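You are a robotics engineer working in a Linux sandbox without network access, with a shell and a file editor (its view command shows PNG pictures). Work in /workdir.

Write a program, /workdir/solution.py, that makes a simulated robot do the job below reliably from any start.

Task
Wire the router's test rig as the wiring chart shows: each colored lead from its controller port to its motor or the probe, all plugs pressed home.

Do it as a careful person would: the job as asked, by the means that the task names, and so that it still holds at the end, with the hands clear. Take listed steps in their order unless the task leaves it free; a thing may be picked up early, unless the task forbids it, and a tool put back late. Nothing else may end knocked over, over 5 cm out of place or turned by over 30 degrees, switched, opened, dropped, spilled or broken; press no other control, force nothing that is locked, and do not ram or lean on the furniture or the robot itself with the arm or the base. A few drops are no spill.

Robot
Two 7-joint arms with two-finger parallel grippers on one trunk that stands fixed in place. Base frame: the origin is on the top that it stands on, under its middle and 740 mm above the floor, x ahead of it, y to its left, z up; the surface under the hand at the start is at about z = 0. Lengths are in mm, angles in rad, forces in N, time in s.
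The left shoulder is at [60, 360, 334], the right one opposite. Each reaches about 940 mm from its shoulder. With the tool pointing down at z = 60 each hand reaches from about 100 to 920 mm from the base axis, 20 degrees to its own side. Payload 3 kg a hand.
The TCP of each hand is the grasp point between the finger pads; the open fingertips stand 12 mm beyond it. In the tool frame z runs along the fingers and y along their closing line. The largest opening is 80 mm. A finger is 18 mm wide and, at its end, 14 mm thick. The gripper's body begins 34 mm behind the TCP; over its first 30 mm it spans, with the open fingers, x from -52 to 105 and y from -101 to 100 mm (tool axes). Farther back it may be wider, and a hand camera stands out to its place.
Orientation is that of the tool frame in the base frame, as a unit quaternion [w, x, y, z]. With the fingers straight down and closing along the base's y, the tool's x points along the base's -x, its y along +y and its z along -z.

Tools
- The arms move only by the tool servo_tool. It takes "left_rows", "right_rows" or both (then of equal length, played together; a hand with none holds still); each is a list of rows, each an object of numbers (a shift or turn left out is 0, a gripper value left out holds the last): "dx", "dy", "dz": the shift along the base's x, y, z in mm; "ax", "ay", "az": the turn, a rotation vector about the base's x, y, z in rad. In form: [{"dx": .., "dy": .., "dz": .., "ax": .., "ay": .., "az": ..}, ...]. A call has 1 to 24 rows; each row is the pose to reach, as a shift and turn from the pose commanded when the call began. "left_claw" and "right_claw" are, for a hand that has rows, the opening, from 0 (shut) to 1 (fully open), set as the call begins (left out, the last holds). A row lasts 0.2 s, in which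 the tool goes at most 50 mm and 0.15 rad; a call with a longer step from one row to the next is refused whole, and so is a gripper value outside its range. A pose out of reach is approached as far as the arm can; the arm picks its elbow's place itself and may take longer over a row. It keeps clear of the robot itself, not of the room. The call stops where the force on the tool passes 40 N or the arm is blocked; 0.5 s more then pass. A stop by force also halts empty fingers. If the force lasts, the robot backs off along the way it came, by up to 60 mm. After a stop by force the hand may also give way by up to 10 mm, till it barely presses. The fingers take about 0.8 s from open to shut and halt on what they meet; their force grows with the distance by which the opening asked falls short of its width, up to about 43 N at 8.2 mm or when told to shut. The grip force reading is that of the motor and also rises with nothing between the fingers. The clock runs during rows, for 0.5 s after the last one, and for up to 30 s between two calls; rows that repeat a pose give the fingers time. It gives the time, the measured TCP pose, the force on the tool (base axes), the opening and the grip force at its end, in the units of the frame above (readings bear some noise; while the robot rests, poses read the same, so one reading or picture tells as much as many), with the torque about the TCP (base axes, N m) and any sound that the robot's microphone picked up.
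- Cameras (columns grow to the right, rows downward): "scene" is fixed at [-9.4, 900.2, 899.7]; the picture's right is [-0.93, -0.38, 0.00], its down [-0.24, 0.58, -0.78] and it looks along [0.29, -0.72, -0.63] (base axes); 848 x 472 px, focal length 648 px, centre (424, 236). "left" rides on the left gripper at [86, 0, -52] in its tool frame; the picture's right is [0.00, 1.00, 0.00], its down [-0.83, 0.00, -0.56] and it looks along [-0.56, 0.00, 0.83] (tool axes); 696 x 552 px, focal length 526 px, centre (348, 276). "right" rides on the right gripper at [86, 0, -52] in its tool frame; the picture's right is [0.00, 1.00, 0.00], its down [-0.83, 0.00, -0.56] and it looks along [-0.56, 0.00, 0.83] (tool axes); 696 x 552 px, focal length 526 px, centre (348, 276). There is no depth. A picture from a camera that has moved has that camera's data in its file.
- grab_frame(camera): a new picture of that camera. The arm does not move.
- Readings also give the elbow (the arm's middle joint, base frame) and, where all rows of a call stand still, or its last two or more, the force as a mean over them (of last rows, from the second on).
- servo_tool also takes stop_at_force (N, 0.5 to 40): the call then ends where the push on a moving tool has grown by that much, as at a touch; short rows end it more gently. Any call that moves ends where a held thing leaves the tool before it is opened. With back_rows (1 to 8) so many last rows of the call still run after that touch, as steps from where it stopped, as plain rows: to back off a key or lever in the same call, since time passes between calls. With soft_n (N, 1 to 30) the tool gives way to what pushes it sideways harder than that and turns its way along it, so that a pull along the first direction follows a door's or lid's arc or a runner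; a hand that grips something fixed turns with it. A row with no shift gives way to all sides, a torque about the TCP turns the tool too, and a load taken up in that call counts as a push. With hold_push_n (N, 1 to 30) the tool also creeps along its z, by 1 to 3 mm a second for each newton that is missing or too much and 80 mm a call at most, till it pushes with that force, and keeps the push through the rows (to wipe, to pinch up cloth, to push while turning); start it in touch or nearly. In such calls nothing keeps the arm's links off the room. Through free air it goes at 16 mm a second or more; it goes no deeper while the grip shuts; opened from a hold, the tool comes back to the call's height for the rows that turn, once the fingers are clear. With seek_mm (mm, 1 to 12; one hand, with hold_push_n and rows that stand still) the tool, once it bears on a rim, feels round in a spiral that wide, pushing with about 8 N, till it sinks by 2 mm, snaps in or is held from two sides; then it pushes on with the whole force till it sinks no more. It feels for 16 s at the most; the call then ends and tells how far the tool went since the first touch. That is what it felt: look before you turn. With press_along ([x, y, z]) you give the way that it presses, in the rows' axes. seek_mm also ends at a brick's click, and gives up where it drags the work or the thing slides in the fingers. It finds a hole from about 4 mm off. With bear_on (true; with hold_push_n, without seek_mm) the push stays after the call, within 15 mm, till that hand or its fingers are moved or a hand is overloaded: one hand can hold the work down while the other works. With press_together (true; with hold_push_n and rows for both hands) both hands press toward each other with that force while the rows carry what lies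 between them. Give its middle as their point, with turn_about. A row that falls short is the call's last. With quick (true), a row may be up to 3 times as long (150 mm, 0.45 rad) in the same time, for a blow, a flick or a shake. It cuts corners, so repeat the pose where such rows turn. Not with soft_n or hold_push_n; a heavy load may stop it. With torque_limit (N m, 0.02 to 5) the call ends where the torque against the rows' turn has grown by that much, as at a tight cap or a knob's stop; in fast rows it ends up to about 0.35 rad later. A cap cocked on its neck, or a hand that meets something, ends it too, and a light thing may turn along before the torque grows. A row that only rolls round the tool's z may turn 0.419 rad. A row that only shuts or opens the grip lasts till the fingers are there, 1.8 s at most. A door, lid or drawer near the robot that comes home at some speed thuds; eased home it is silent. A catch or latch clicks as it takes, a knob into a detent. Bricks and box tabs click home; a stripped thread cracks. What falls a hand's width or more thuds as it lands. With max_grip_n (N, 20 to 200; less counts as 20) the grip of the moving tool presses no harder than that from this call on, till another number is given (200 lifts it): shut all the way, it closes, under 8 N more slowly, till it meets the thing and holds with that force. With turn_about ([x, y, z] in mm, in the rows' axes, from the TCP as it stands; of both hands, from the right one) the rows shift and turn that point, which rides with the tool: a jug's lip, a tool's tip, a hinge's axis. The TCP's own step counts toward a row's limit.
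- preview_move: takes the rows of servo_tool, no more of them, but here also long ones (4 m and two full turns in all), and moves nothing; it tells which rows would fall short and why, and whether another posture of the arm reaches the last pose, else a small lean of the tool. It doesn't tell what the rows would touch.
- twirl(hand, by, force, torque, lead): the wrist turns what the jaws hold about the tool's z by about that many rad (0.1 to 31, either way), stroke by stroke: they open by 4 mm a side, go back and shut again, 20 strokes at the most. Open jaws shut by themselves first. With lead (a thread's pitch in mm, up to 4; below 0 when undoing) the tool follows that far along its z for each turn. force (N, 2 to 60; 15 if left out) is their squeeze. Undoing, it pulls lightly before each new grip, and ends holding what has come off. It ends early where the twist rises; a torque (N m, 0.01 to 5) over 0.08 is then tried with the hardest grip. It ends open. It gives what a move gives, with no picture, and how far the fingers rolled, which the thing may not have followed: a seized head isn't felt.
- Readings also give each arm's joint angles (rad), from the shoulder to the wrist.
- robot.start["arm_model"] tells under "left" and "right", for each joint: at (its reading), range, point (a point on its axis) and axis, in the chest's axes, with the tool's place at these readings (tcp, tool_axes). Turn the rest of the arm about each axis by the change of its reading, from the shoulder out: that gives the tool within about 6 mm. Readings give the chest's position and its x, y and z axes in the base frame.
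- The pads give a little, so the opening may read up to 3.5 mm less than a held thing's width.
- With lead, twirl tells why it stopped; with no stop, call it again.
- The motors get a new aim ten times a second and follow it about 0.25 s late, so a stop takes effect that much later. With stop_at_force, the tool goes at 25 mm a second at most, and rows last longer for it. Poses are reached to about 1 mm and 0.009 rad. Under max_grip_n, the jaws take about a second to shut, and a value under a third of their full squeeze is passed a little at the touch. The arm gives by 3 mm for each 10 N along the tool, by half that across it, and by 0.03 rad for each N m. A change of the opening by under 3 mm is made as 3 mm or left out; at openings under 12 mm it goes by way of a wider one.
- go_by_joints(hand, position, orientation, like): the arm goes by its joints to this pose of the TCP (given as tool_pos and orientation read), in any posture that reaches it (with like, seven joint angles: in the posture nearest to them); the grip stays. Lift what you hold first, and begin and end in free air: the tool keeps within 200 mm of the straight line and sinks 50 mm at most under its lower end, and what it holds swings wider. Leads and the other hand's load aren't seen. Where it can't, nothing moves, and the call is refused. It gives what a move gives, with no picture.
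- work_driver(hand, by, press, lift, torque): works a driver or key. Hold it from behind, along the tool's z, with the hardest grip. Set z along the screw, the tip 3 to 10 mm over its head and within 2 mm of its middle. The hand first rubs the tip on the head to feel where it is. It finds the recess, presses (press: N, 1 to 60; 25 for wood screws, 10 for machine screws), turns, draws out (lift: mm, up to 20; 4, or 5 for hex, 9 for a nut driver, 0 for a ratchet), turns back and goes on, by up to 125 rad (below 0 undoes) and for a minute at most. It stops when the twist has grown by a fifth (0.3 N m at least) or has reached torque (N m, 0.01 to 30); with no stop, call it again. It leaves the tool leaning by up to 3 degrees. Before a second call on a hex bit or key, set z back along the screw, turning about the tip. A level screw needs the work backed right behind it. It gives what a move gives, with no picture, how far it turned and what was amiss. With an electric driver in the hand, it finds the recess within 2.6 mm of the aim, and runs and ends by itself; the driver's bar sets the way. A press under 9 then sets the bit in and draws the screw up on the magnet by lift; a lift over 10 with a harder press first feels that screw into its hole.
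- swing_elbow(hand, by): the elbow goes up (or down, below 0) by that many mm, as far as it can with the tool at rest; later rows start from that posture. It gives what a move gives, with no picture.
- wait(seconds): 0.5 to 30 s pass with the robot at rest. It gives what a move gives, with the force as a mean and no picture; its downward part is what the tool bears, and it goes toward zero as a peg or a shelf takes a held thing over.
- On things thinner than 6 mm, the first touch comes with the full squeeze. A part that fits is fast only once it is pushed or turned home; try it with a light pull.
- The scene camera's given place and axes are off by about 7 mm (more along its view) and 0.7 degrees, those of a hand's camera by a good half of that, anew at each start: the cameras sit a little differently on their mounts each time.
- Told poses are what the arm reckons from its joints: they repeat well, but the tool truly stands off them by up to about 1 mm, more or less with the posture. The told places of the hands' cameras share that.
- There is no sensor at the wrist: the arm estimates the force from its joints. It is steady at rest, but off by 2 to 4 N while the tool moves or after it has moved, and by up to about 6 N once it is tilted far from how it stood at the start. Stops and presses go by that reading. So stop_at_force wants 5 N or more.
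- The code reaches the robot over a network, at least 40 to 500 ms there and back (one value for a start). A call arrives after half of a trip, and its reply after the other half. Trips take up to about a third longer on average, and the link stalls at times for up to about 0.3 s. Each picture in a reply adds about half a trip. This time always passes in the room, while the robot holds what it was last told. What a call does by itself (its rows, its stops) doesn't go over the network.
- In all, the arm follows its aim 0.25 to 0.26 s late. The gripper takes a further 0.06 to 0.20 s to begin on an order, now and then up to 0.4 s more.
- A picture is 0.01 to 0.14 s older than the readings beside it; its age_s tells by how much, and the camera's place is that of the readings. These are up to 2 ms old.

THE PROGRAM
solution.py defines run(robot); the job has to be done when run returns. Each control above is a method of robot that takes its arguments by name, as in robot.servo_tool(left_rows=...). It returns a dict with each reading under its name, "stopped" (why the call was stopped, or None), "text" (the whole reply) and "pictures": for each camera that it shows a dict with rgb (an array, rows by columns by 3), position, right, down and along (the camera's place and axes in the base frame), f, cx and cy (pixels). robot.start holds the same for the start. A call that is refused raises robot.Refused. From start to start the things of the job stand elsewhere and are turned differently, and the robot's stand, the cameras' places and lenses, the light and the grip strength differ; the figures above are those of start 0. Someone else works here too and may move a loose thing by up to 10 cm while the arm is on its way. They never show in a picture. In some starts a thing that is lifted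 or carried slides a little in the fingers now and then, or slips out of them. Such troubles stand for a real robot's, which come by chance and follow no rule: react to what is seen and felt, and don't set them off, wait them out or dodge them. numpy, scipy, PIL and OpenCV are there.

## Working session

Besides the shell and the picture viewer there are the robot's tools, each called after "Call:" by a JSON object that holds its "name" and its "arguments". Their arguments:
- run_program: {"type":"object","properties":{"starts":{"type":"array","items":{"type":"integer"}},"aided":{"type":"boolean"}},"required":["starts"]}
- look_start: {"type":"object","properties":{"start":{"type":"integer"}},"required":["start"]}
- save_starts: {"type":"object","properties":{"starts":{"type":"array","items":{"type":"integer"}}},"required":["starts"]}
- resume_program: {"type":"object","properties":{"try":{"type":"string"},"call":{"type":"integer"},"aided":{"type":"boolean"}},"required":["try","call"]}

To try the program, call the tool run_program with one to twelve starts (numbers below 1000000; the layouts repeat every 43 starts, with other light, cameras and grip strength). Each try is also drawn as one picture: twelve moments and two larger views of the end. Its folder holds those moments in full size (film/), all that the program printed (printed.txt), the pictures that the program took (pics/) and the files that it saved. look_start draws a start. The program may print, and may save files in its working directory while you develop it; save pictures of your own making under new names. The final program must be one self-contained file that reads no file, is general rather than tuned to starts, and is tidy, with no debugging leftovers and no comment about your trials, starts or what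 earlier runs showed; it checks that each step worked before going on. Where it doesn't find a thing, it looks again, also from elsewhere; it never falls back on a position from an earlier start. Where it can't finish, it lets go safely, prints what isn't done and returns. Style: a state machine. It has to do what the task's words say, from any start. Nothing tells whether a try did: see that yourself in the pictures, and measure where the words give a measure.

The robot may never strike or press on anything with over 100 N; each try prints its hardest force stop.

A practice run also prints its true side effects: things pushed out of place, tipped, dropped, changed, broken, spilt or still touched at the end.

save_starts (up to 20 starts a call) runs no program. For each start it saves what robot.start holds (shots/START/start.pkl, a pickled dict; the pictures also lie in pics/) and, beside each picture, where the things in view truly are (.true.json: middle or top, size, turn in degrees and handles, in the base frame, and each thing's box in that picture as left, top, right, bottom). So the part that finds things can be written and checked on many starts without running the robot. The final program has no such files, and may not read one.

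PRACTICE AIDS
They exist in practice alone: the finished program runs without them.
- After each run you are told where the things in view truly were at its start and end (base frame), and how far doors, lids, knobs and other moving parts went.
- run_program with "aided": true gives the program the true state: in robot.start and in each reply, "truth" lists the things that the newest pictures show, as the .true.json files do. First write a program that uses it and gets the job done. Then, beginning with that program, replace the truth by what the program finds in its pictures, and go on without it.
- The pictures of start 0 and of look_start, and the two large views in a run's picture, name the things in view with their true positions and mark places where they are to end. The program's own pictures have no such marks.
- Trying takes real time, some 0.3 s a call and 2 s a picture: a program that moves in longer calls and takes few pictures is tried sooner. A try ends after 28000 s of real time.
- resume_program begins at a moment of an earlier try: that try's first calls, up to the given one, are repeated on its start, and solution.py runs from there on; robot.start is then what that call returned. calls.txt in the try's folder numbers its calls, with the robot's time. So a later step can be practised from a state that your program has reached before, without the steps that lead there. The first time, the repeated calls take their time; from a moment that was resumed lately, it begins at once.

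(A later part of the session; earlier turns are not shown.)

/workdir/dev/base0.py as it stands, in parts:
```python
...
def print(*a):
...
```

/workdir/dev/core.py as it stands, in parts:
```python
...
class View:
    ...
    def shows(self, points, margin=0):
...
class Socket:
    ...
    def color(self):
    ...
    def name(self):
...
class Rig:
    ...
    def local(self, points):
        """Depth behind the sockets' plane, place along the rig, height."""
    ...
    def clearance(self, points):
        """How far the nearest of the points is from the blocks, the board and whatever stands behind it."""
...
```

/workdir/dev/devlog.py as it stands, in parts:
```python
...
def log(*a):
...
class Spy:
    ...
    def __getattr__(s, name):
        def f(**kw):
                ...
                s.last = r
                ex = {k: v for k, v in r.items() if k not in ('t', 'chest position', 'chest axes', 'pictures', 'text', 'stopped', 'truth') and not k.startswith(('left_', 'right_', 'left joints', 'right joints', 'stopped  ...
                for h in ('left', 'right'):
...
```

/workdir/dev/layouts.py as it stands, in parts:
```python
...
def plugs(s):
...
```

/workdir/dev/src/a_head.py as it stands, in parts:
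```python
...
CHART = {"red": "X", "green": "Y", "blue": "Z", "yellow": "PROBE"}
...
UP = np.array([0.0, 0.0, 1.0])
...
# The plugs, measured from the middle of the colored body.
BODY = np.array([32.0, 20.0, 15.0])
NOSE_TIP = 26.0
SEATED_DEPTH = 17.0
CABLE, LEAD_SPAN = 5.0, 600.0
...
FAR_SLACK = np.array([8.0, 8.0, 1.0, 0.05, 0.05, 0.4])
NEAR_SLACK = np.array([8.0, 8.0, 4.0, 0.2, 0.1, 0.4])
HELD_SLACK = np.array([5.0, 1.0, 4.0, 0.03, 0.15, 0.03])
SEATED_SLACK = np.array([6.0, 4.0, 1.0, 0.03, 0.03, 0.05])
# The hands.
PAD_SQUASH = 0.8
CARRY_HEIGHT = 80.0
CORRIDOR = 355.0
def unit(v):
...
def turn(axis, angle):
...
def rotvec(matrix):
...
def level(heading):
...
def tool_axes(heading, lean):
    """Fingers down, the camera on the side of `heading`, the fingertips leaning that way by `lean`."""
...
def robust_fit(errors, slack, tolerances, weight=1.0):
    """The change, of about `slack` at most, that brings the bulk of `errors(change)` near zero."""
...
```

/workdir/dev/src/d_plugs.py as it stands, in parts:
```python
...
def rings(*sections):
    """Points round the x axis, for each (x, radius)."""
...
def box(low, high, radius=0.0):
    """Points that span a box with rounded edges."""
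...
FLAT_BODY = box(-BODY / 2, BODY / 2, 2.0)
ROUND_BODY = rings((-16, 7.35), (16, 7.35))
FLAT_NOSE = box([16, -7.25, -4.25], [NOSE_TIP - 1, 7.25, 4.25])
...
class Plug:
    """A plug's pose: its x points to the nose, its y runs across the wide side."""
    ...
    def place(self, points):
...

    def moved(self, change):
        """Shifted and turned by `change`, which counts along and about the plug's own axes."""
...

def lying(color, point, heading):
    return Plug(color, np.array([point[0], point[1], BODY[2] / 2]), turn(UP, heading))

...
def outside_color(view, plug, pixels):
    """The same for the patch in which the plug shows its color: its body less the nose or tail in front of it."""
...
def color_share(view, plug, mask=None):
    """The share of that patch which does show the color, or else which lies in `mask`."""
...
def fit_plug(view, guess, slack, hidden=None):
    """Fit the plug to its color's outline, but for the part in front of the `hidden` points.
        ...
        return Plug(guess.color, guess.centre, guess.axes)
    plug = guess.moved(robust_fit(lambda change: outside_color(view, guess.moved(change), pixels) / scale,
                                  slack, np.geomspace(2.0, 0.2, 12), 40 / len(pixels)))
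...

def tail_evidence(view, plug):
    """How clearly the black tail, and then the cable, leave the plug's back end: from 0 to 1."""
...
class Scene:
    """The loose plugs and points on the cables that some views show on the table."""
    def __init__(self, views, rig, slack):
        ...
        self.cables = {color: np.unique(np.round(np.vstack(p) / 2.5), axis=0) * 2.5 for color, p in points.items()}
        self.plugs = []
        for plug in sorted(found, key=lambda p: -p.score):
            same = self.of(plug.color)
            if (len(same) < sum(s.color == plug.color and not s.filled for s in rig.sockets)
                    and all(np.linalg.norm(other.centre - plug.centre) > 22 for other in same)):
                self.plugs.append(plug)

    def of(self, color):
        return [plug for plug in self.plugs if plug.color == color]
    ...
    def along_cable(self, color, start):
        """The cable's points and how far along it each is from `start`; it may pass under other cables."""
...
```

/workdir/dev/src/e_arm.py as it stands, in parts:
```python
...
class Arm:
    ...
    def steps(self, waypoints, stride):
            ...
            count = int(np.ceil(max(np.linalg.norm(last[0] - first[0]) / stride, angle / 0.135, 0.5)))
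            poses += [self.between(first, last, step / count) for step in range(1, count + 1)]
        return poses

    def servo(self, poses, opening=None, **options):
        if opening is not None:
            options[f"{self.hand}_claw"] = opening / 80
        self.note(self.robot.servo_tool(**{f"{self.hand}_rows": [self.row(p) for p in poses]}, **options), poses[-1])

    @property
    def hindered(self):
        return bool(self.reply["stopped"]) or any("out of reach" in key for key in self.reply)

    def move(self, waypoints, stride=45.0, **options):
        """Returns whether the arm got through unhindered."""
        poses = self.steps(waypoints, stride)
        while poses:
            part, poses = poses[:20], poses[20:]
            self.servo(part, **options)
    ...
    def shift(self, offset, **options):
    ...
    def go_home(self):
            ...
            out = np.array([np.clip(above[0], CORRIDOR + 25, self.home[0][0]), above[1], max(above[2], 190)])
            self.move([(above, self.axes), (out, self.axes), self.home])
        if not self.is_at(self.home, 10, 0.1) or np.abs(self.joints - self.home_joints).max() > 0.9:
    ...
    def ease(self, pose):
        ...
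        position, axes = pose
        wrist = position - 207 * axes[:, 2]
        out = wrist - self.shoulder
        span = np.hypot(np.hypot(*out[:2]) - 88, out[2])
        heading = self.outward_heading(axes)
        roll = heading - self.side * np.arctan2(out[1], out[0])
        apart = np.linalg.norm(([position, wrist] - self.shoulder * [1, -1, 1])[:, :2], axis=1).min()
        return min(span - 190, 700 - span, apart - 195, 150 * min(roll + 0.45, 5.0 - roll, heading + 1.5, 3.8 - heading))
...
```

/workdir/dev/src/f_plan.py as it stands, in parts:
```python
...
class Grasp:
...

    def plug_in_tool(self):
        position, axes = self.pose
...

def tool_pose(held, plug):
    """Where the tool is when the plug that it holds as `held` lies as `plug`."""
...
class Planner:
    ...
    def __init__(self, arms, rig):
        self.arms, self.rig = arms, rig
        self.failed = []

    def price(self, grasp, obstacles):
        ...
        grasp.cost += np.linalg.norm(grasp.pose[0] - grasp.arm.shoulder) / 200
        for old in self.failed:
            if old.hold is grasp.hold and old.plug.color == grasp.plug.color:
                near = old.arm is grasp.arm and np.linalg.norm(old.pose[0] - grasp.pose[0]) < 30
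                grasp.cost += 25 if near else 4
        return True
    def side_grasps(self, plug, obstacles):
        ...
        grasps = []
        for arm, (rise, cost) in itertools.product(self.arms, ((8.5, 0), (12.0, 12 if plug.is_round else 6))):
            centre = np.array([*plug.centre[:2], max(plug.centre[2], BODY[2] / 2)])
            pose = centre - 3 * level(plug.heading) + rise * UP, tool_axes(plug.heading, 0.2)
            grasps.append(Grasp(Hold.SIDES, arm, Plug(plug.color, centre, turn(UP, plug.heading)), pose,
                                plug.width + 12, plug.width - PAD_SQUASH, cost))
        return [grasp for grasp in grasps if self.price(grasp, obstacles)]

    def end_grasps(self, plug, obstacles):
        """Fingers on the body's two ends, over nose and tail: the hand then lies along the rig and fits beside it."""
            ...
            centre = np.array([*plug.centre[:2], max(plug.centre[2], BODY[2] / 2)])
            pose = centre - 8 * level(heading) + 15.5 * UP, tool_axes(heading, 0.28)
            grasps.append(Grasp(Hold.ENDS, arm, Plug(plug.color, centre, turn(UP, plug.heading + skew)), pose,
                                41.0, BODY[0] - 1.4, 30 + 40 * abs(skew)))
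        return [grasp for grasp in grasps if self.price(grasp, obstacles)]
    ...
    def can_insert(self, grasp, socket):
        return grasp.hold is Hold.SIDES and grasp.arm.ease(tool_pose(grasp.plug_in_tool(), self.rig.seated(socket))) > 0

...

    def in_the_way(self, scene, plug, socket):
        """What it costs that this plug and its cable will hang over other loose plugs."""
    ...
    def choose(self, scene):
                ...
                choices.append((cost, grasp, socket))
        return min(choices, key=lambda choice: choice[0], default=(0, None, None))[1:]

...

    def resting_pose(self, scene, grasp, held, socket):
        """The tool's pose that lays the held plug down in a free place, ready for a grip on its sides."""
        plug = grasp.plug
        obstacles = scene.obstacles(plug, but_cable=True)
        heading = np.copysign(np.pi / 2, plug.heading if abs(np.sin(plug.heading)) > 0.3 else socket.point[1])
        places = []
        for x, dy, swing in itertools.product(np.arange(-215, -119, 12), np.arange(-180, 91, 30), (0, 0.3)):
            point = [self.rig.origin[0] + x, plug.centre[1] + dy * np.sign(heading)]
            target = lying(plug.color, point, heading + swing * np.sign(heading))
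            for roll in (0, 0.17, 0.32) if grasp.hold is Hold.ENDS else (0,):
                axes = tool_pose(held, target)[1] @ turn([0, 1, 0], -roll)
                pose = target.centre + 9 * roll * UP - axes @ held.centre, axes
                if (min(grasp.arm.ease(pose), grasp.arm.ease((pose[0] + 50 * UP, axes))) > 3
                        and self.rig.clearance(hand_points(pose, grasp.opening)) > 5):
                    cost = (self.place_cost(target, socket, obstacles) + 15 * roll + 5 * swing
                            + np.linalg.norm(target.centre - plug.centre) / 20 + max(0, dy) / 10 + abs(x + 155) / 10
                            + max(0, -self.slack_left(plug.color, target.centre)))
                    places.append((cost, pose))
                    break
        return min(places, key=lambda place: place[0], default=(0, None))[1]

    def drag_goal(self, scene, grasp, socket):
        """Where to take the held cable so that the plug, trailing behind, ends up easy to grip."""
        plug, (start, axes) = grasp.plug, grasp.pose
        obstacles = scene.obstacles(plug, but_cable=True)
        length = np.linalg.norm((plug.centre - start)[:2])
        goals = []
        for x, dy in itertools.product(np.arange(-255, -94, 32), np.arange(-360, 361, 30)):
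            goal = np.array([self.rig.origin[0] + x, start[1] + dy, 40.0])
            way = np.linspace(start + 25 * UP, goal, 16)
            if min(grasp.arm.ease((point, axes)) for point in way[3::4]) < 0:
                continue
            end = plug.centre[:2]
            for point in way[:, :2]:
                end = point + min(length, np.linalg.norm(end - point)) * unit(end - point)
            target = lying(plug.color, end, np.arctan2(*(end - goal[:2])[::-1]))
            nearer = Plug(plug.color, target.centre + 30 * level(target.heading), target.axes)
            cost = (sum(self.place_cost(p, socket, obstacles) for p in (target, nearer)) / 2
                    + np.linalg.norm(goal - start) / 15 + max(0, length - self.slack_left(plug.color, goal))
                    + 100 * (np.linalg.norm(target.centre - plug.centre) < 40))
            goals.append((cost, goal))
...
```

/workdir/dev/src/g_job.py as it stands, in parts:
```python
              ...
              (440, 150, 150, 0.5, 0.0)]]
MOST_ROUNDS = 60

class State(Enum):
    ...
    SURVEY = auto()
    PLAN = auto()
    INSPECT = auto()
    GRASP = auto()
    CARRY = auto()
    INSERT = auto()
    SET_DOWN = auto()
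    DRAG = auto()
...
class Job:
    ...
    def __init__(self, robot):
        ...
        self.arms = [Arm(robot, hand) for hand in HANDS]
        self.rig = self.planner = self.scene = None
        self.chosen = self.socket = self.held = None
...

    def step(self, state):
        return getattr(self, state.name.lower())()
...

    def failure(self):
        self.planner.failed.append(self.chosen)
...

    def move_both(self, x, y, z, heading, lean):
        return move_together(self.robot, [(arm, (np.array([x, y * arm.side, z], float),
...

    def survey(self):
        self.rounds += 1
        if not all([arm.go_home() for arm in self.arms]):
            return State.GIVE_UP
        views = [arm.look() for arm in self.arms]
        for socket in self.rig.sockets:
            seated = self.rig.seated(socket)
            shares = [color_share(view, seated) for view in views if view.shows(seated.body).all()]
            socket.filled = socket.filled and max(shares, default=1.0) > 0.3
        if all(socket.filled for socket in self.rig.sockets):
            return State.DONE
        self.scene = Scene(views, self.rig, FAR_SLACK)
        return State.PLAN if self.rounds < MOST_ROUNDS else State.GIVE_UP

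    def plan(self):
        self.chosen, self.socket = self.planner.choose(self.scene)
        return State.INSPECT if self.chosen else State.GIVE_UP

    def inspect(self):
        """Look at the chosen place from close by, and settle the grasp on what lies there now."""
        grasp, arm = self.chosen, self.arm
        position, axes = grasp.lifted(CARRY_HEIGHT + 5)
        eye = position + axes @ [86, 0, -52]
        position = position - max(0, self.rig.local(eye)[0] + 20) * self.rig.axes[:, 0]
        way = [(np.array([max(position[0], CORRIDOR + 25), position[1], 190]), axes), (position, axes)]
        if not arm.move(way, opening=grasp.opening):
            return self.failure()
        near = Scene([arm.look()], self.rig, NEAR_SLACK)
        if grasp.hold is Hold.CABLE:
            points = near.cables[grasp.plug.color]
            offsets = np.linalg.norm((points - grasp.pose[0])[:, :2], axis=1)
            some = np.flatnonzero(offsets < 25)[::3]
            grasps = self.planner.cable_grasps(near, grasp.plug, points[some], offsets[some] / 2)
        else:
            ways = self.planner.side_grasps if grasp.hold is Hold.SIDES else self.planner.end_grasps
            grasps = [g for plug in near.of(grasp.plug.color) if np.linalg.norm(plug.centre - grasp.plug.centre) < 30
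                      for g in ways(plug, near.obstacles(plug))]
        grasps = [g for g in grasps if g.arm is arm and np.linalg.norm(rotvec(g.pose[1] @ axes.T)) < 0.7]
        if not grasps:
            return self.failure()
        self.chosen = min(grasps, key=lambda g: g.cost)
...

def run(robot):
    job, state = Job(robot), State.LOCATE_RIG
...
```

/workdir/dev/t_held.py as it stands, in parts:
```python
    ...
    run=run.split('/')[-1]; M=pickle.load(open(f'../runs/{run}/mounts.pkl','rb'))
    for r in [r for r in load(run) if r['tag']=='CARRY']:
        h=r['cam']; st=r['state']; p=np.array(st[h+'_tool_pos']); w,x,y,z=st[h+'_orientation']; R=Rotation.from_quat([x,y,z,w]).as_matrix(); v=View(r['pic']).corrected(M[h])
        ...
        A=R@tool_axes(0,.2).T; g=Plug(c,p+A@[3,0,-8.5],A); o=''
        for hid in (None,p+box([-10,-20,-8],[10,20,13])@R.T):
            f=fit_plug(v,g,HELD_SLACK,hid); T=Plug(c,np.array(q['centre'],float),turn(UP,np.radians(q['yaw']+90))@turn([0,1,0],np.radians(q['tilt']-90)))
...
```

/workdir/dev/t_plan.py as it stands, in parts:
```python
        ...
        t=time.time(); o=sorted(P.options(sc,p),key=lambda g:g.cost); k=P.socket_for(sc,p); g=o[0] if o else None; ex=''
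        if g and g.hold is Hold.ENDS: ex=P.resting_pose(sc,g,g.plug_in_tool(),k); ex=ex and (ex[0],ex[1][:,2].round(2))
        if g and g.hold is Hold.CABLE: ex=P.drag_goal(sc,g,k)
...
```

```bash
cd /workdir/dev; python3 - <<'E'
def edit(name, *pairs):
    p='/workdir/dev/src/'+name; s=open(p).read()
    for old,new in pairs:
        if isinstance(old,tuple):
            a=s.index(old[0]); b=s.index(old[1],a) if old[1] else len(s); s=s[:a]+new+s[b:]
        else:
            assert s.count(old)==1,(name,old,s.count(old)); s=s.replace(old,new)
    open(p,'w').write(s)
open('/workdir/dev/ed.py','w').write('''def edit(name, *pairs):
    p='/workdir/dev/src/'+name; s=open(p).read()
    for old,new in pairs:
        if isinstance(old,tuple):
            a=s.index(old[0]); b=s.index(old[1],a) if old[1] else len(s); s=s[:a]+new+s[b:]
        else:
            assert s.count(old)==1,(name,old,s.count(old)); s=s.replace(old,new)
    open(p,'w').write(s)
''')
edit('a_head.py',("BODY = np.array([32.0, 20.0, 15.0])","BODY = np.array([32.0, 19.7, 15.0])"),("PAD_SQUASH = 0.8","PAD_SQUASH = 1.0"),
 ("HELD_SLACK = np.array([5.0, 1.0, 4.0, 0.03, 0.15, 0.03])","HELD_SLACK = np.array([5.0, 1.0, 4.0, 0.03, 0.12, 0.03])"))
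edit('d_plugs.py',("rings((-16, 7.35), (16, 7.35))","rings((-16, 7.42), (16, 7.42))"),
 (("    plug = guess.moved(robust_fit(","def tail_evidence"),'''    fits = []
    for tolerances in (np.geomspace(2.0, 0.2, 12), np.geomspace(0.5, 0.2, 8)):
        plug = guess.moved(robust_fit(lambda change: outside_color(view, guess.moved(change), pixels) / scale,
                                      slack, tolerances, 40 / len(pixels)))
        misfit = np.abs(outside_color(view, plug, pixels))
        on_outline = np.sum(misfit < 0.6 + 0.3 * scale) / (np.sum(misfit < 1 + 3 * scale) + 5)
        plug.score = color_share(view, plug) * on_outline
        fits.append(plug)
        if plug.score > 0.75:
            break
    return max(fits, key=lambda fit: fit.score)


'''),
 ('''    @property
    def body(self):''','''    @property
    def pitch(self):
        return -np.arcsin(self.axes[2, 0])

    @property
    def body(self):'''),
 ('''    def moved(self, change):''','''    def seen_from(self, position, axes):
        """The plug's pose in the frame of a tool."""
        return Plug(self.color, (self.centre - position) @ axes, axes.T @ self.axes, self.score)

    def moved(self, change):'''),
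 ('''def lying(color, point, heading):
    return Plug(color, np.array([point[0], point[1], BODY[2] / 2]), turn(UP, heading))''','''def lying(color, point, heading):
    return Plug(color, np.array([point[0], point[1], BODY[2] / 2]), turn(UP, heading))'''))
edit('e_arm.py',
 ('''            poses += [self.between(first, last, step / count) for step in range(1, count + 1)]
        return poses
''','''            poses += [self.between(first, last, step / count) for step in range(1, count + 1)]
        return poses

    def span(self, pose):
        """How far the arm is unfolded at the pose, and the way from the shoulder to the wrist."""
        out = pose[0] - 207 * pose[1][:, 2] - self.shoulder
        return np.hypot(np.hypot(*out[:2]) - 88, out[2]), out

    def detour(self, first, last):
        """Waypoints from one pose to the other that bend round the shoulder where the arm would fold too far."""
        way = []
        for share in (0.25, 0.5, 0.75):
            position, axes = self.between(first, last, share)
            span, out = self.span((position, axes))
            way.append((position + max(0, 205 - span) * 1.2 * unit(out * [1, 1, 0]), axes))
        return way + [last]
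'''),
 ('''        wrist = position - 207 * axes[:, 2]
        out = wrist - self.shoulder
        span = np.hypot(np.hypot(*out[:2]) - 88, out[2])
''','''        span, out = self.span(pose)
'''),("([position, wrist] - self.shoulder","([position, self.shoulder + out] - self.shoulder"),
 ("self.move([(above, self.axes), (out, self.axes), self.home])","self.move([(above, self.axes), (out, self.axes), *self.detour((out, self.axes), self.home)])"))
edit('f_plan.py',
 (("    def plug_in_tool(self):","def tool_pose"),'''    @property
    def held(self):
        return self.plug.seen_from(*self.pose)


'''),
 ("        self.failed = []","        self.tried = []"),("for old in self.failed:","for old in self.tried:"),
 ("grasp.cost += 25 if near else 4","grasp.cost += 25 if near else 3"),
 (("        for arm, (rise, cost) in","        return [grasp for grasp in grasps if self.price(grasp, obstacles)]"),'''        centre = np.array([*plug.centre[:2], max(plug.centre[2], BODY[2] / 2)])
        pitch = np.clip(plug.pitch, -0.25, 0.15) if centre[2] > 9 else 0.0
        gripped = Plug(plug.color, centre, turn(UP, plug.heading) @ turn([0, 1, 0], pitch))
        for arm, (rise, cost) in itertools.product(self.arms, ((8.5, 0), (12.0, 12 if plug.is_round else 6))):
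            pose = gripped.place([-3, 0, rise]), tool_axes(plug.heading, 0.2 - pitch)
            grasps.append(Grasp(Hold.SIDES, arm, gripped, pose, plug.width + 12, plug.width - PAD_SQUASH, cost))
'''),
 ("centre - 8 * level(heading) + 15.5 * UP","centre - 8 * level(heading) + 15 * UP"),
 ("41.0, BODY[0] - 1.4, 30 + 40 * abs(skew)))","41.0, BODY[0] - PAD_SQUASH, 30 + 40 * abs(skew) + 30 * plug.covered))"),
 ("tool_pose(grasp.plug_in_tool(), self.rig.seated(socket))","tool_pose(grasp.held, self.rig.seated(socket))"),
 ('''    def in_the_way(''','''    def fetch_options(self, scene, color):
        """Ways to draw a plug that is out of sight into the open, by the far part of its cable."""
        known = ([plug.place([-30, 0, 0]) for plug in scene.of(color)]
                 + [s.point - 90 * self.rig.axes[:, 0] for s in self.rig.sockets if s.color == color and s.filled])
        points = scene.cables[color]
        if not len(points):
            return []
        start = points[np.argmin(np.linalg.norm(points - (known[0] if known else points.mean(0)), axis=1))]
        points, lengths = scene.along_cable(color, start)
        last = points[np.argmax(lengths)]
        way = unit(last - points[lengths > lengths.max() - 60].mean(0) + 1e-6)
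        unseen = np.clip(LEAD_SPAN - 60 - lengths.max(), 30, 300)
        hidden = lying(color, last + unseen * way, np.arctan2(way[1], way[0]))
        hidden.covered = True
        some = np.flatnonzero(lengths > lengths.max() - 250)[::4]
        return self.cable_grasps(scene, hidden, points[some], 70 + (lengths.max() - lengths[some]) / 12)

    def in_the_way('''),
 ('''        return min(choices, key''','''        for color in scene.missing:
            socket = next(socket for socket in self.rig.sockets if socket.color == color and not socket.filled)
            choices += [(grasp.cost, grasp, socket) for grasp in self.fetch_options(scene, color)]
        return min(choices, key'''),
 (("    def resting_pose(",None),'''    def resting_pose(self, scene, grasp, held, socket):
        """The tool's pose that lays the held plug down in a free place, in line with its springy cable."""
        plug, arm = grasp.plug, grasp.arm
        obstacles = scene.obstacles(plug, but_cable=True)
        points, lengths = scene.along_cable(plug.color, plug.place([-30, 0, 0]))
        anchor = points[np.argmin(np.abs(lengths - 170))] if lengths.max(initial=0) > 100 else plug.place([-200, 0, 0])
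        places = []
        for x, dy in itertools.product(np.arange(-220, -99, 12), np.arange(-150, 151, 25)):
            point = np.array([self.rig.origin[0] + x, plug.centre[1] + dy, BODY[2] / 2])
            heading = np.arctan2(*(point - anchor)[1::-1])
            target = lying(plug.color, point, heading)
            for roll in (0, 0.17, 0.32) if grasp.hold is Hold.ENDS else (0,):
                axes = tool_pose(held, target)[1] @ turn([0, 1, 0], -roll)
                pose = point + 9 * roll * UP - axes @ held.centre, axes
                if (min(arm.ease(pose), arm.ease((pose[0] + 50 * UP, axes))) > 3
                        and self.rig.clearance(hand_points(pose, grasp.opening)) > 5):
                    pushed = np.linalg.norm(plug.centre - anchor) - np.linalg.norm(point - anchor)
                    cost = (np.mean([self.place_cost(lying(plug.color, point, heading + sprung), socket, obstacles)
                                     for sprung in (-0.3, 0.3)])
                            + 15 * roll + np.linalg.norm(point - plug.centre) / 20 + abs(x + 150) / 10
                            + max(0, pushed) / 3 + max(0, -self.slack_left(plug.color, point)))
                    places.append((cost, pose))
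                    break
        return min(places, key=lambda place: place[0], default=(0, None))[1]

    def drag_goal(self, scene, grasp, socket):
        """Where to take the held cable so that the plug, trailing behind, ends up easy to grip."""
        plug, (start, axes) = grasp.plug, grasp.pose
        obstacles = scene.obstacles(plug, but_cable=True)
        length = np.linalg.norm((plug.centre - start)[:2])
        goals = []
        for x, dy in itertools.product(np.arange(-255, -94, 32), np.arange(-360, 361, 30)):
            goal = np.array([self.rig.origin[0] + x, start[1] + dy, 20.0])
            way = np.linspace(start + 10 * UP, goal, 16)
            if any(grasp.arm.ease((point + 25 * UP, axes)) < 0
                   or self.rig.clearance(hand_points((point, axes), grasp.opening)) < 2 for point in way[::-3]):
                continue
            end = plug.centre[:2]
            for point in way[:, :2]:
                end = point + min(length, np.linalg.norm(end - point)) * unit(end - point)
            target = lying(plug.color, end, np.arctan2(*(end - goal[:2])[::-1]))
            cost = (np.mean([self.place_cost(target.moved([lag, 0, 0, 0, 0, 0]), socket, obstacles) for lag in (0, 30)])
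                    + np.linalg.norm(goal - start) / 15 + max(0, length - self.slack_left(plug.color, goal))
                    + 100 * (np.linalg.norm(target.centre - plug.centre) < 40)
                    + 2 * max(0, self.rig.local(target.centre)[0] + 30))
            goals.append((cost, goal))
        return min(goals, key=lambda goal: goal[0], default=(0, None))[1]


'''))
edit('d_plugs.py',('''                self.plugs.append(plug)
''','''                self.plugs.append(plug)
        self.missing = [color for color in CHART if len(self.of(color)) < wanted[color]]
'''),('''            if (len(same) < sum(s.color == plug.color and not s.filled for s in rig.sockets)
                    and all(np.linalg.norm(other.centre - plug.centre) > 22 for other in same)):''','''            if len(same) < wanted[plug.color] and all(np.linalg.norm(p.centre - plug.centre) > 22 for p in same):'''),
 ("        self.plugs = []\n","        self.plugs, wanted = [], Counter(socket.color for socket in rig.sockets if not socket.filled)\n"))
edit('g_job.py',("MOST_ROUNDS = 60","""# Poses from which the table is searched, in the same form.
SEARCH_VIEWS = [(400, 170, 260, 0.0, 0.25), (410, 500, 300, 0.0, 0.25), (400, 300, 280, 0.0, 0.6)]
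MOST_ROUNDS = 40"""),("    PLAN = auto()\n","    SEARCH = auto()\n    PLAN = auto()\n"),("    INSERT = auto()\n","    MEASURE = auto()\n    INSERT = auto()\n"),
 (("        self.rig = self.planner = self.scene = None","    def step("),'''        self.rig = self.planner = self.views = self.scene = None
        self.chosen = self.socket = self.held = self.goal = None
        self.rounds = self.pushes = 0

'''),
 (("    def failure(self):","    def move_both"),'''    def failure(self, then=State.RELEASE):
        self.planner.tried.append(self.chosen)
        return then

'''),
 (("    def survey(self):","def run("),'''    def survey(self):
        """See from above which plugs are in their sockets and where the others lie."""
        self.rounds += 1
        if not all([arm.go_home() for arm in self.arms]):
            return State.GIVE_UP
        self.views = [arm.look() for arm in self.arms]
        for socket in self.rig.sockets:
            seated = self.rig.seated(socket)
            shares = [color_share(view, seated) for view in self.views if view.shows(seated.body).all()]
            socket.filled = socket.filled and max(shares, default=1.0) > 0.3
        if all(socket.filled for socket in self.rig.sockets):
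            return State.DONE
        if self.rounds > MOST_ROUNDS:
            return State.GIVE_UP
        self.scene = Scene(self.views, self.rig, FAR_SLACK)
        return State.SEARCH if self.scene.missing else State.PLAN

    def search(self):
        """Look from other places for the plugs that were not seen."""
        for pose in SEARCH_VIEWS:
            self.move_both(*pose)
            self.views += [arm.look() for arm in self.arms]
            self.scene = Scene(self.views, self.rig, FAR_SLACK)
            if not self.scene.missing:
                break
        move_together(self.robot, [(arm, arm.home) for arm in self.arms])
        return State.PLAN if all([arm.go_home() for arm in self.arms]) else State.GIVE_UP

    def plan(self):
        """Choose a grasp; one that only moves the plug needs a place to take it to."""
        for _ in range(12):
            self.chosen, self.socket = self.planner.choose(self.scene)
            if not self.chosen:
                break
            if self.chosen.hold is Hold.CABLE:
                self.goal = self.planner.drag_goal(self.scene, self.chosen, self.socket)
            elif self.planner.can_insert(self.chosen, self.socket):
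                return State.INSPECT
            else:
                self.goal = self.planner.resting_pose(self.scene, self.chosen, self.chosen.held, self.socket)
            if self.goal is not None:
                return State.INSPECT
            self.planner.tried.append(self.chosen)
        return State.GIVE_UP

    def inspect(self):
        """Look at the chosen place from close by, and settle the grasp on what lies there now."""
        grasp, arm = self.chosen, self.arm
        position, axes = grasp.lifted(CARRY_HEIGHT + 5)
        eye = position + axes @ [86, 0, -52]
        position = position - max(0, self.rig.local(eye)[0] + 20) * self.rig.axes[:, 0]
        above = np.array([max(position[0], CORRIDOR + 25), position[1], 190]), axes
        if not arm.move([*arm.detour(arm.aim, above), (position, axes)], opening=grasp.opening):
            return self.failure()
        near = Scene([arm.look()], self.rig, NEAR_SLACK)
        if grasp.hold is Hold.CABLE:
            points = near.cables[grasp.plug.color]
            offsets = np.linalg.norm((points - grasp.pose[0])[:, :2], axis=1)
            some = np.flatnonzero(offsets < 25)[::3]
            grasps = self.planner.cable_grasps(near, grasp.plug, points[some], offsets[some] / 2)
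        else:
            ways = self.planner.side_grasps if grasp.hold is Hold.SIDES else self.planner.end_grasps
            grasps = [g for plug in near.of(grasp.plug.color) if np.linalg.norm(plug.centre - grasp.plug.centre) < 30
                      for g in ways(plug, near.obstacles(plug))]
        grasps = [g for g in grasps if g.arm is arm and np.linalg.norm(rotvec(g.pose[1] @ axes.T)) < 0.7]
        if not grasps:
            return self.failure()
        self.chosen = min(grasps, key=lambda g: g.cost)
        return State.GRASP

    def grasp(self):
        grasp, arm = self.chosen, self.arm
        position, axes = grasp.pose
        if not arm.move([grasp.lifted(), (position + 16 * UP, axes)], stride=25):
            return self.failure()
        arm.aim = arm.position, arm.axes
        arm.move([(position + 8 * UP, axes), grasp.pose], stride=2.7, stop_at_force=6)
        if arm.position[2] > position[2] + 4.5:
            return self.failure()
        grasp.pose = arm.aim = arm.position, arm.axes
        arm.grip(0)
        if not self.holding():
            return self.failure()
        self.held, self.pushes = grasp.held, 0
        if self.planner.can_insert(grasp, self.socket):
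            return State.CARRY
        self.planner.tried.append(grasp)
        return State.DRAG if grasp.hold is Hold.CABLE else State.SET_DOWN

    def holding(self):
        return abs(self.arm.width - self.chosen.width) < 2.2

    def before_socket(self, gap):
        """The tool's pose with the held plug's nose this far in front of its socket."""
        position, axes = tool_pose(self.held, self.rig.seated(self.socket))
        return position - (gap + NOSE_TIP - SEATED_DEPTH) * self.rig.axes[:, 0], axes

    def carry(self):
        arm, lifted = self.arm, self.chosen.lifted()
        position, axes = self.before_socket(45)
        above = np.array([*position[:2], CARRY_HEIGHT]), axes
        arrived = arm.move([lifted, *arm.detour(lifted, above), (position, axes)], stride=30)
        if not self.holding():
            return self.failure()
        return State.MEASURE if arrived else self.failure(State.SET_DOWN)

    def measure(self):
        """See how the plug now lies in the fingers: it may have slid."""
        arm = self.arm
        guess = Plug(self.held.color, arm.position + arm.axes @ self.held.centre, arm.axes @ self.held.axes)
        pads = arm.position + box([-10, -20, -8], [10, 20, 13]) @ arm.axes.T
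        plug = fit_plug(arm.look(), guess, HELD_SLACK, pads)
        if plug.score < 0.45:
            return self.failure(State.SET_DOWN)
        self.held = plug.seen_from(arm.position, arm.axes)
        home = self.before_socket(SEATED_DEPTH - NOSE_TIP)
        fits = self.rig.clearance(hand_points(home, arm.width)) > 0 and arm.ease(home) > -10
        return State.INSERT if fits else State.SET_DOWN

    def nose_depth(self):
        return self.rig.local(self.arm.position + self.arm.axes @ self.held.place([NOSE_TIP, 0, 0]))[0]

    def clicked(self):
        return "snap" in self.arm.reply.get("heard", "")

    def insert(self):
        """Feel the nose into the socket and press it till it clicks, or till it stands a light pull."""
        arm, inward = self.arm, self.rig.axes[:, 0].tolist()
        self.pushes += 1
        arm.move([self.before_socket(8)], stride=20)
        arm.aim = arm.position, arm.axes
        arm.move([self.before_socket(1)], stride=2.5, stop_at_force=9)
        arm.servo([arm.aim] * 2, hold_push_n=24, seek_mm=5, press_along=inward)
        if not self.clicked() and self.nose_depth() > 3 and self.holding():
            arm.servo([arm.aim] * 8, hold_push_n=30, press_along=inward)
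        self.socket.filled = self.clicked()
        if not self.socket.filled and self.nose_depth() > 7:
            arm.shift(-4 * self.rig.axes[:, 0], stride=1, stop_at_force=8)
            self.socket.filled = self.nose_depth() > 7
        if self.socket.filled:
            return State.RELEASE
        arm.aim = arm.position, arm.axes
        arm.shift(-(self.nose_depth() + 45) * self.rig.axes[:, 0], stride=12)
        if not self.holding():
            return self.failure()
        return State.MEASURE if self.pushes < 3 else self.failure(State.SET_DOWN)

    def set_down(self):
        arm = self.arm
        pose = self.planner.resting_pose(self.scene, self.chosen, self.held, self.socket) or self.chosen.pose
        height = max(arm.position[2], pose[0][2] + 45)
        lifted, above = (np.array([*arm.position[:2], height]), arm.axes), (np.array([*pose[0][:2], height]), pose[1])
        arm.move([lifted, *arm.detour(lifted, above), (pose[0] + 10 * UP, pose[1])], stride=25)
        if self.holding():
            arm.aim = arm.position, arm.axes
            arm.shift((pose[0][2] + 0.5 - arm.position[2]) * UP, stride=3, stop_at_force=6)
        return State.RELEASE

    def drag(self):
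        """Draw the cable along; one that leads out of sight is lifted high enough to clear the rig."""
        arm = self.arm
        height = 130.0 if self.rig.local(self.chosen.plug.centre)[0] > 0 else 40.0
        way = [(np.array([*point[:2], z]), arm.axes) for point, z in ((arm.position, height), (self.goal, height))]
        arm.move(way, stride=5, stop_at_force=15)
        arm.aim = arm.position, arm.axes
        arm.shift((self.goal[2] - arm.position[2]) * UP, stride=5, stop_at_force=8)
        return State.RELEASE

    def release(self):
        if self.arm.width < self.chosen.opening - 3:
            self.arm.aim = self.arm.position, self.arm.axes
            self.arm.grip(self.chosen.opening)
        return State.SURVEY

    def give_up(self):
        for arm in self.arms:
            arm.go_home()
        if not self.rig:
            print("Not done: the rig's sockets were not all found, so no lead is plugged in.")
        for socket in self.rig.sockets if self.rig else []:
            if not socket.filled:
                print(f"Not done: the {socket.color} lead is not plugged into {socket.name}.")
        return State.DONE


'''))
E
cat > tail_log.py <<'E'
MOST_ROUNDS = 24
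def _pl(p): return '%s(%.1f,%.1f,%.1f h%.0f p%.2f r%.2f s%.2f%s)' % (p.color[0], *p.centre, np.degrees(p.heading), p.pitch, np.arctan2(p.axes[2, 1], p.axes[2, 2]), p.score, ' cov' * int(p.covered))
def _ps(p): return '%s(%d,%d h%.0f s%.1f%s)' % (p.color[0], *p.centre[:2], np.degrees(p.heading), p.score, ' cov' * int(p.covered))
def _truth(robot, color=None):
    return ' '.join('%s(%d,%d,%d h%d t%d)' % (t['name'][0], *t['centre'], (t['yaw'] + 270) % 360 - 180, t['tilt']) for t in robot.truth or [] if t['name'].endswith('plug') and (color is None or t['name'].startswith(color)))
def run(robot):
    import traceback
    robot = Spy(robot); job, state = Job(robot), State.LOCATE_RIG; trail = []; fail = job.failure
    def failure(*a):
        log('  FAILED in', state.name); trail[-1] += '!%s@%d' % (state.name[:4], robot.n); return fail(*a)
    job.failure = failure
    try:
        while state is not State.DONE:
            log('==', state.name, 'call', robot.n); robot.tag = state.name; t = _time.process_time()
            new = job.step(state); g = job.chosen
            if _time.process_time() - t > 4: log('  cpu %.1f' % (_time.process_time() - t))
            if state is State.LOCATE_RIG and job.rig: log('  rig', job.rig.mounts, job.rig.origin, job.rig.heading, [(s.label, s.on_controller, s.point.round(1).tolist()) for s in job.rig.sockets]); _pk.dump(job.rig.mounts, open('mounts.pkl', 'wb')); _pk.dump({k: v if k != 'sockets' else [(s.label, s.on_controller, s.point) for s in v] for k, v in job.rig.__dict__.items()}, open('rig.pkl', 'wb'))
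            if state in (State.SURVEY, State.SEARCH) and job.scene: log('  scene', *map(_ps, job.scene.plugs), job.scene.missing or '', 'filled', ''.join(str(int(s.filled)) for s in job.rig.sockets)); log('  truth', _truth(robot))
            if state is State.SEARCH: trail.append('?%s@%d' % (''.join(c[0] for c in job.scene.missing), robot.n))
            if state in (State.PLAN, State.INSPECT) and g: log('  grasp', g.hold.name, g.arm.hand, _pl(g.plug), g.pose[0], 'cost %.0f' % g.cost, '->', job.socket.name, _truth(robot, g.plug.color) if state is State.INSPECT else '')
            if state is State.PLAN and g: trail.append(g.plug.color[0] + g.hold.name[0])
            if state is State.MEASURE and job.held:
                a = job.arm; log('  held', _pl(Plug(g.plug.color, a.position + a.axes @ job.held.centre, a.axes @ job.held.axes, job.held.score)), 'in tool', job.held.centre, 'was', g.held.centre, _truth(robot, g.plug.color))
            if state is State.INSERT: log('  depth %.1f' % job.nose_depth()); trail[-1] += '+' if job.socket.filled else '-@%d' % robot.n
            state = new
    except Exception:
        log(traceback.format_exc()); print(traceback.format_exc()[-600:])
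    msg = ' '.join(trail) + ' | t=%s real %.0f' % (robot.last['t'], _time.time() - _T0)
    log('TRAIL', msg); print(msg)
E
sed -i "s/not k.startswith(('left_', 'right_',/not k.startswith(('stops so', 'left_', 'right_',/" devlog.py
./build.sh log; sed -i 's/g.plug_in_tool()/g.held/' t_plan.py;  python3 t_plan.py | cut -c1-170 | grep -v "'SIDES'" | head -12; sed -i "s/r\['tag'\]=='CARRY'/r['tag'] in ('CARRY','MEASURE')/; s/for hid in (None,/for hid in (/; s/@R.T):/@R.T,):/" t_held.py; python3 t_held.py '013_start19'
```

```text
built 1311
10 scene 0.7520275115966797
   red [425.8 381.8   7.5] False X True ('ENDS', 'left', array([417.8, 381.7,  22.5]), 32) (array([358.1, 379.8,  25.2]), array([ 0.1,  0. , -1. ])) 0.5s
   green [ 201.2 -386.3    5.9] False Y True ('CABLE', 'right', array([ 206.1, -105. ,   13.5]), 78) [284. 135.  20.] 0.6s
   blue [ 309.6 -404.5    7. ] False Z True ('ENDS', 'right', array([ 317.5, -406.1,   22.5]), 32) (array([ 335. , -555. ,   22.5]), array([-0.3,  0. , -1. ])) 0.5s
   green [200.4 232.7   6.4] False Y False ('CABLE', 'left', array([203.8, 104.6,  13.5]), 65) [284.   14.6  20. ] 0.7s
   red [ 454.4 -233.9    7.3] False X False ('ENDS', 'right', array([ 446.4, -234.4,   22.5]), 33) (array([ 286.1, -152.6,   22.5]), array([ 0.2, -0.2, -1. ])) 0.6s
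   blue [434.1 200.1   7.2] False Z False ('ENDS', 'left', array([426.3, 201.9,  22.5]), 33) (array([319.4, 197.6,  22.5]), array([ 0.3,  0.1, -1. ])) 0.6s
   yellow [ 394.6 -339.2    6.3] False PROBE False ('ENDS', 'right', array([ 402.6, -340.3,   22.5]), 32) (array([ 358.8, -490.9,   22.5]), array([-0.3,  0.1, -1. ])) 0.4
   yellow [461.4 276.4   6.5] False PROBE True ('ENDS', 'left', array([453.4, 276.3,  22.5]), 33) (array([324.4, 300.2,  27.1]), array([-0., -0., -1.])) 0.5s
22 scene 0.8756027221679688
   red [459.2 228.    7.2] False X True ('ENDS', 'left', array([451.2, 227.6,  22.5]), 39) (array([308.4, 198.4,  22.5]), array([ 0.2,  0.2, -1. ])) 0.7s
   blue [ 422.9 -374.5    7.1] False Z True ('ENDS', 'right', array([ 415. , -373.6,   22.5]), 32) (array([ 367.1, -498. ,   22.5]), array([ 0.3, -0.1, -1. ])) 0.4s
start19 31 r 90  | [-0.8 -1.  -0.7] tip [-0.8 -0.9 -0.7] p0.00 s0.93
start19 82 y 83  | [-1.8 -1.5 -1.1] tip [-1.7 -0.8 -7.2] p0.11 s0.86
start19 100 y 81  | [-0.6 -1.  -0.4] tip [-0.5 -3.  -8.5] p0.15 s0.89
start19 120 y 90  | [ 1.8 -0.6 -0.8] tip [ 1.3 -0.8  4.3] p-0.20 s0.48
start19 141 y 90  | [ 2.3 -1.7 -2.6] tip [ 1.1 -1.7  5.4] p-0.31 s0.50
start19 157 y 90  | [-0.1 -1.5  0.4] tip [-0.1 -1.9 -0.1] p0.02 s0.67
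start19 186 y 90  | [-0.7 -1.8  1.1] tip [-0.7 -1.6  1. ] p0.00 s0.85
```

```bash
cd /workdir; ls; ls dev dev/src; wc -l dev/src/*.py solution.py; ls runs | tail -20
```

```text
__pycache__
dev
pics
runs
shots
solution.py
start0
dev:
ba0.py
base0.py
build.sh
cam.py
core.py
devlog.py
ed.py
g.png
grid.py
last.sh
layouts.py
ld.py
lg.py
m0.png
m1.png
m2.png
m3.png
mont.py
mounts12.pkl
mounts12b.pkl
src
t_col.py
t_find.py
t_hand.py
t_held.py
t_plan.py
t_rigs.py
t_shape.py
tail_collect.py
tail_log.py
vis.py

dev/src:
a_head.py
b_camera.py
c_rig.py
d_plugs.py
e_arm.py
f_plan.py
g_job.py
    87 dev/src/a_head.py
    94 dev/src/b_camera.py
   193 dev/src/c_rig.py
   233 dev/src/d_plugs.py
   151 dev/src/e_arm.py
   229 dev/src/f_plan.py
   265 dev/src/g_job.py
  1311 solution.py
  2563 total
002_start1
005_start0
006_start0
007_start0
008_start0
009_start0
010_start0
010_start10
011_start3
012_start10
012_start19
012_start22
012_start34
012_start41
012_start5
013_start0
013_start19
013_start22
013_start34
```

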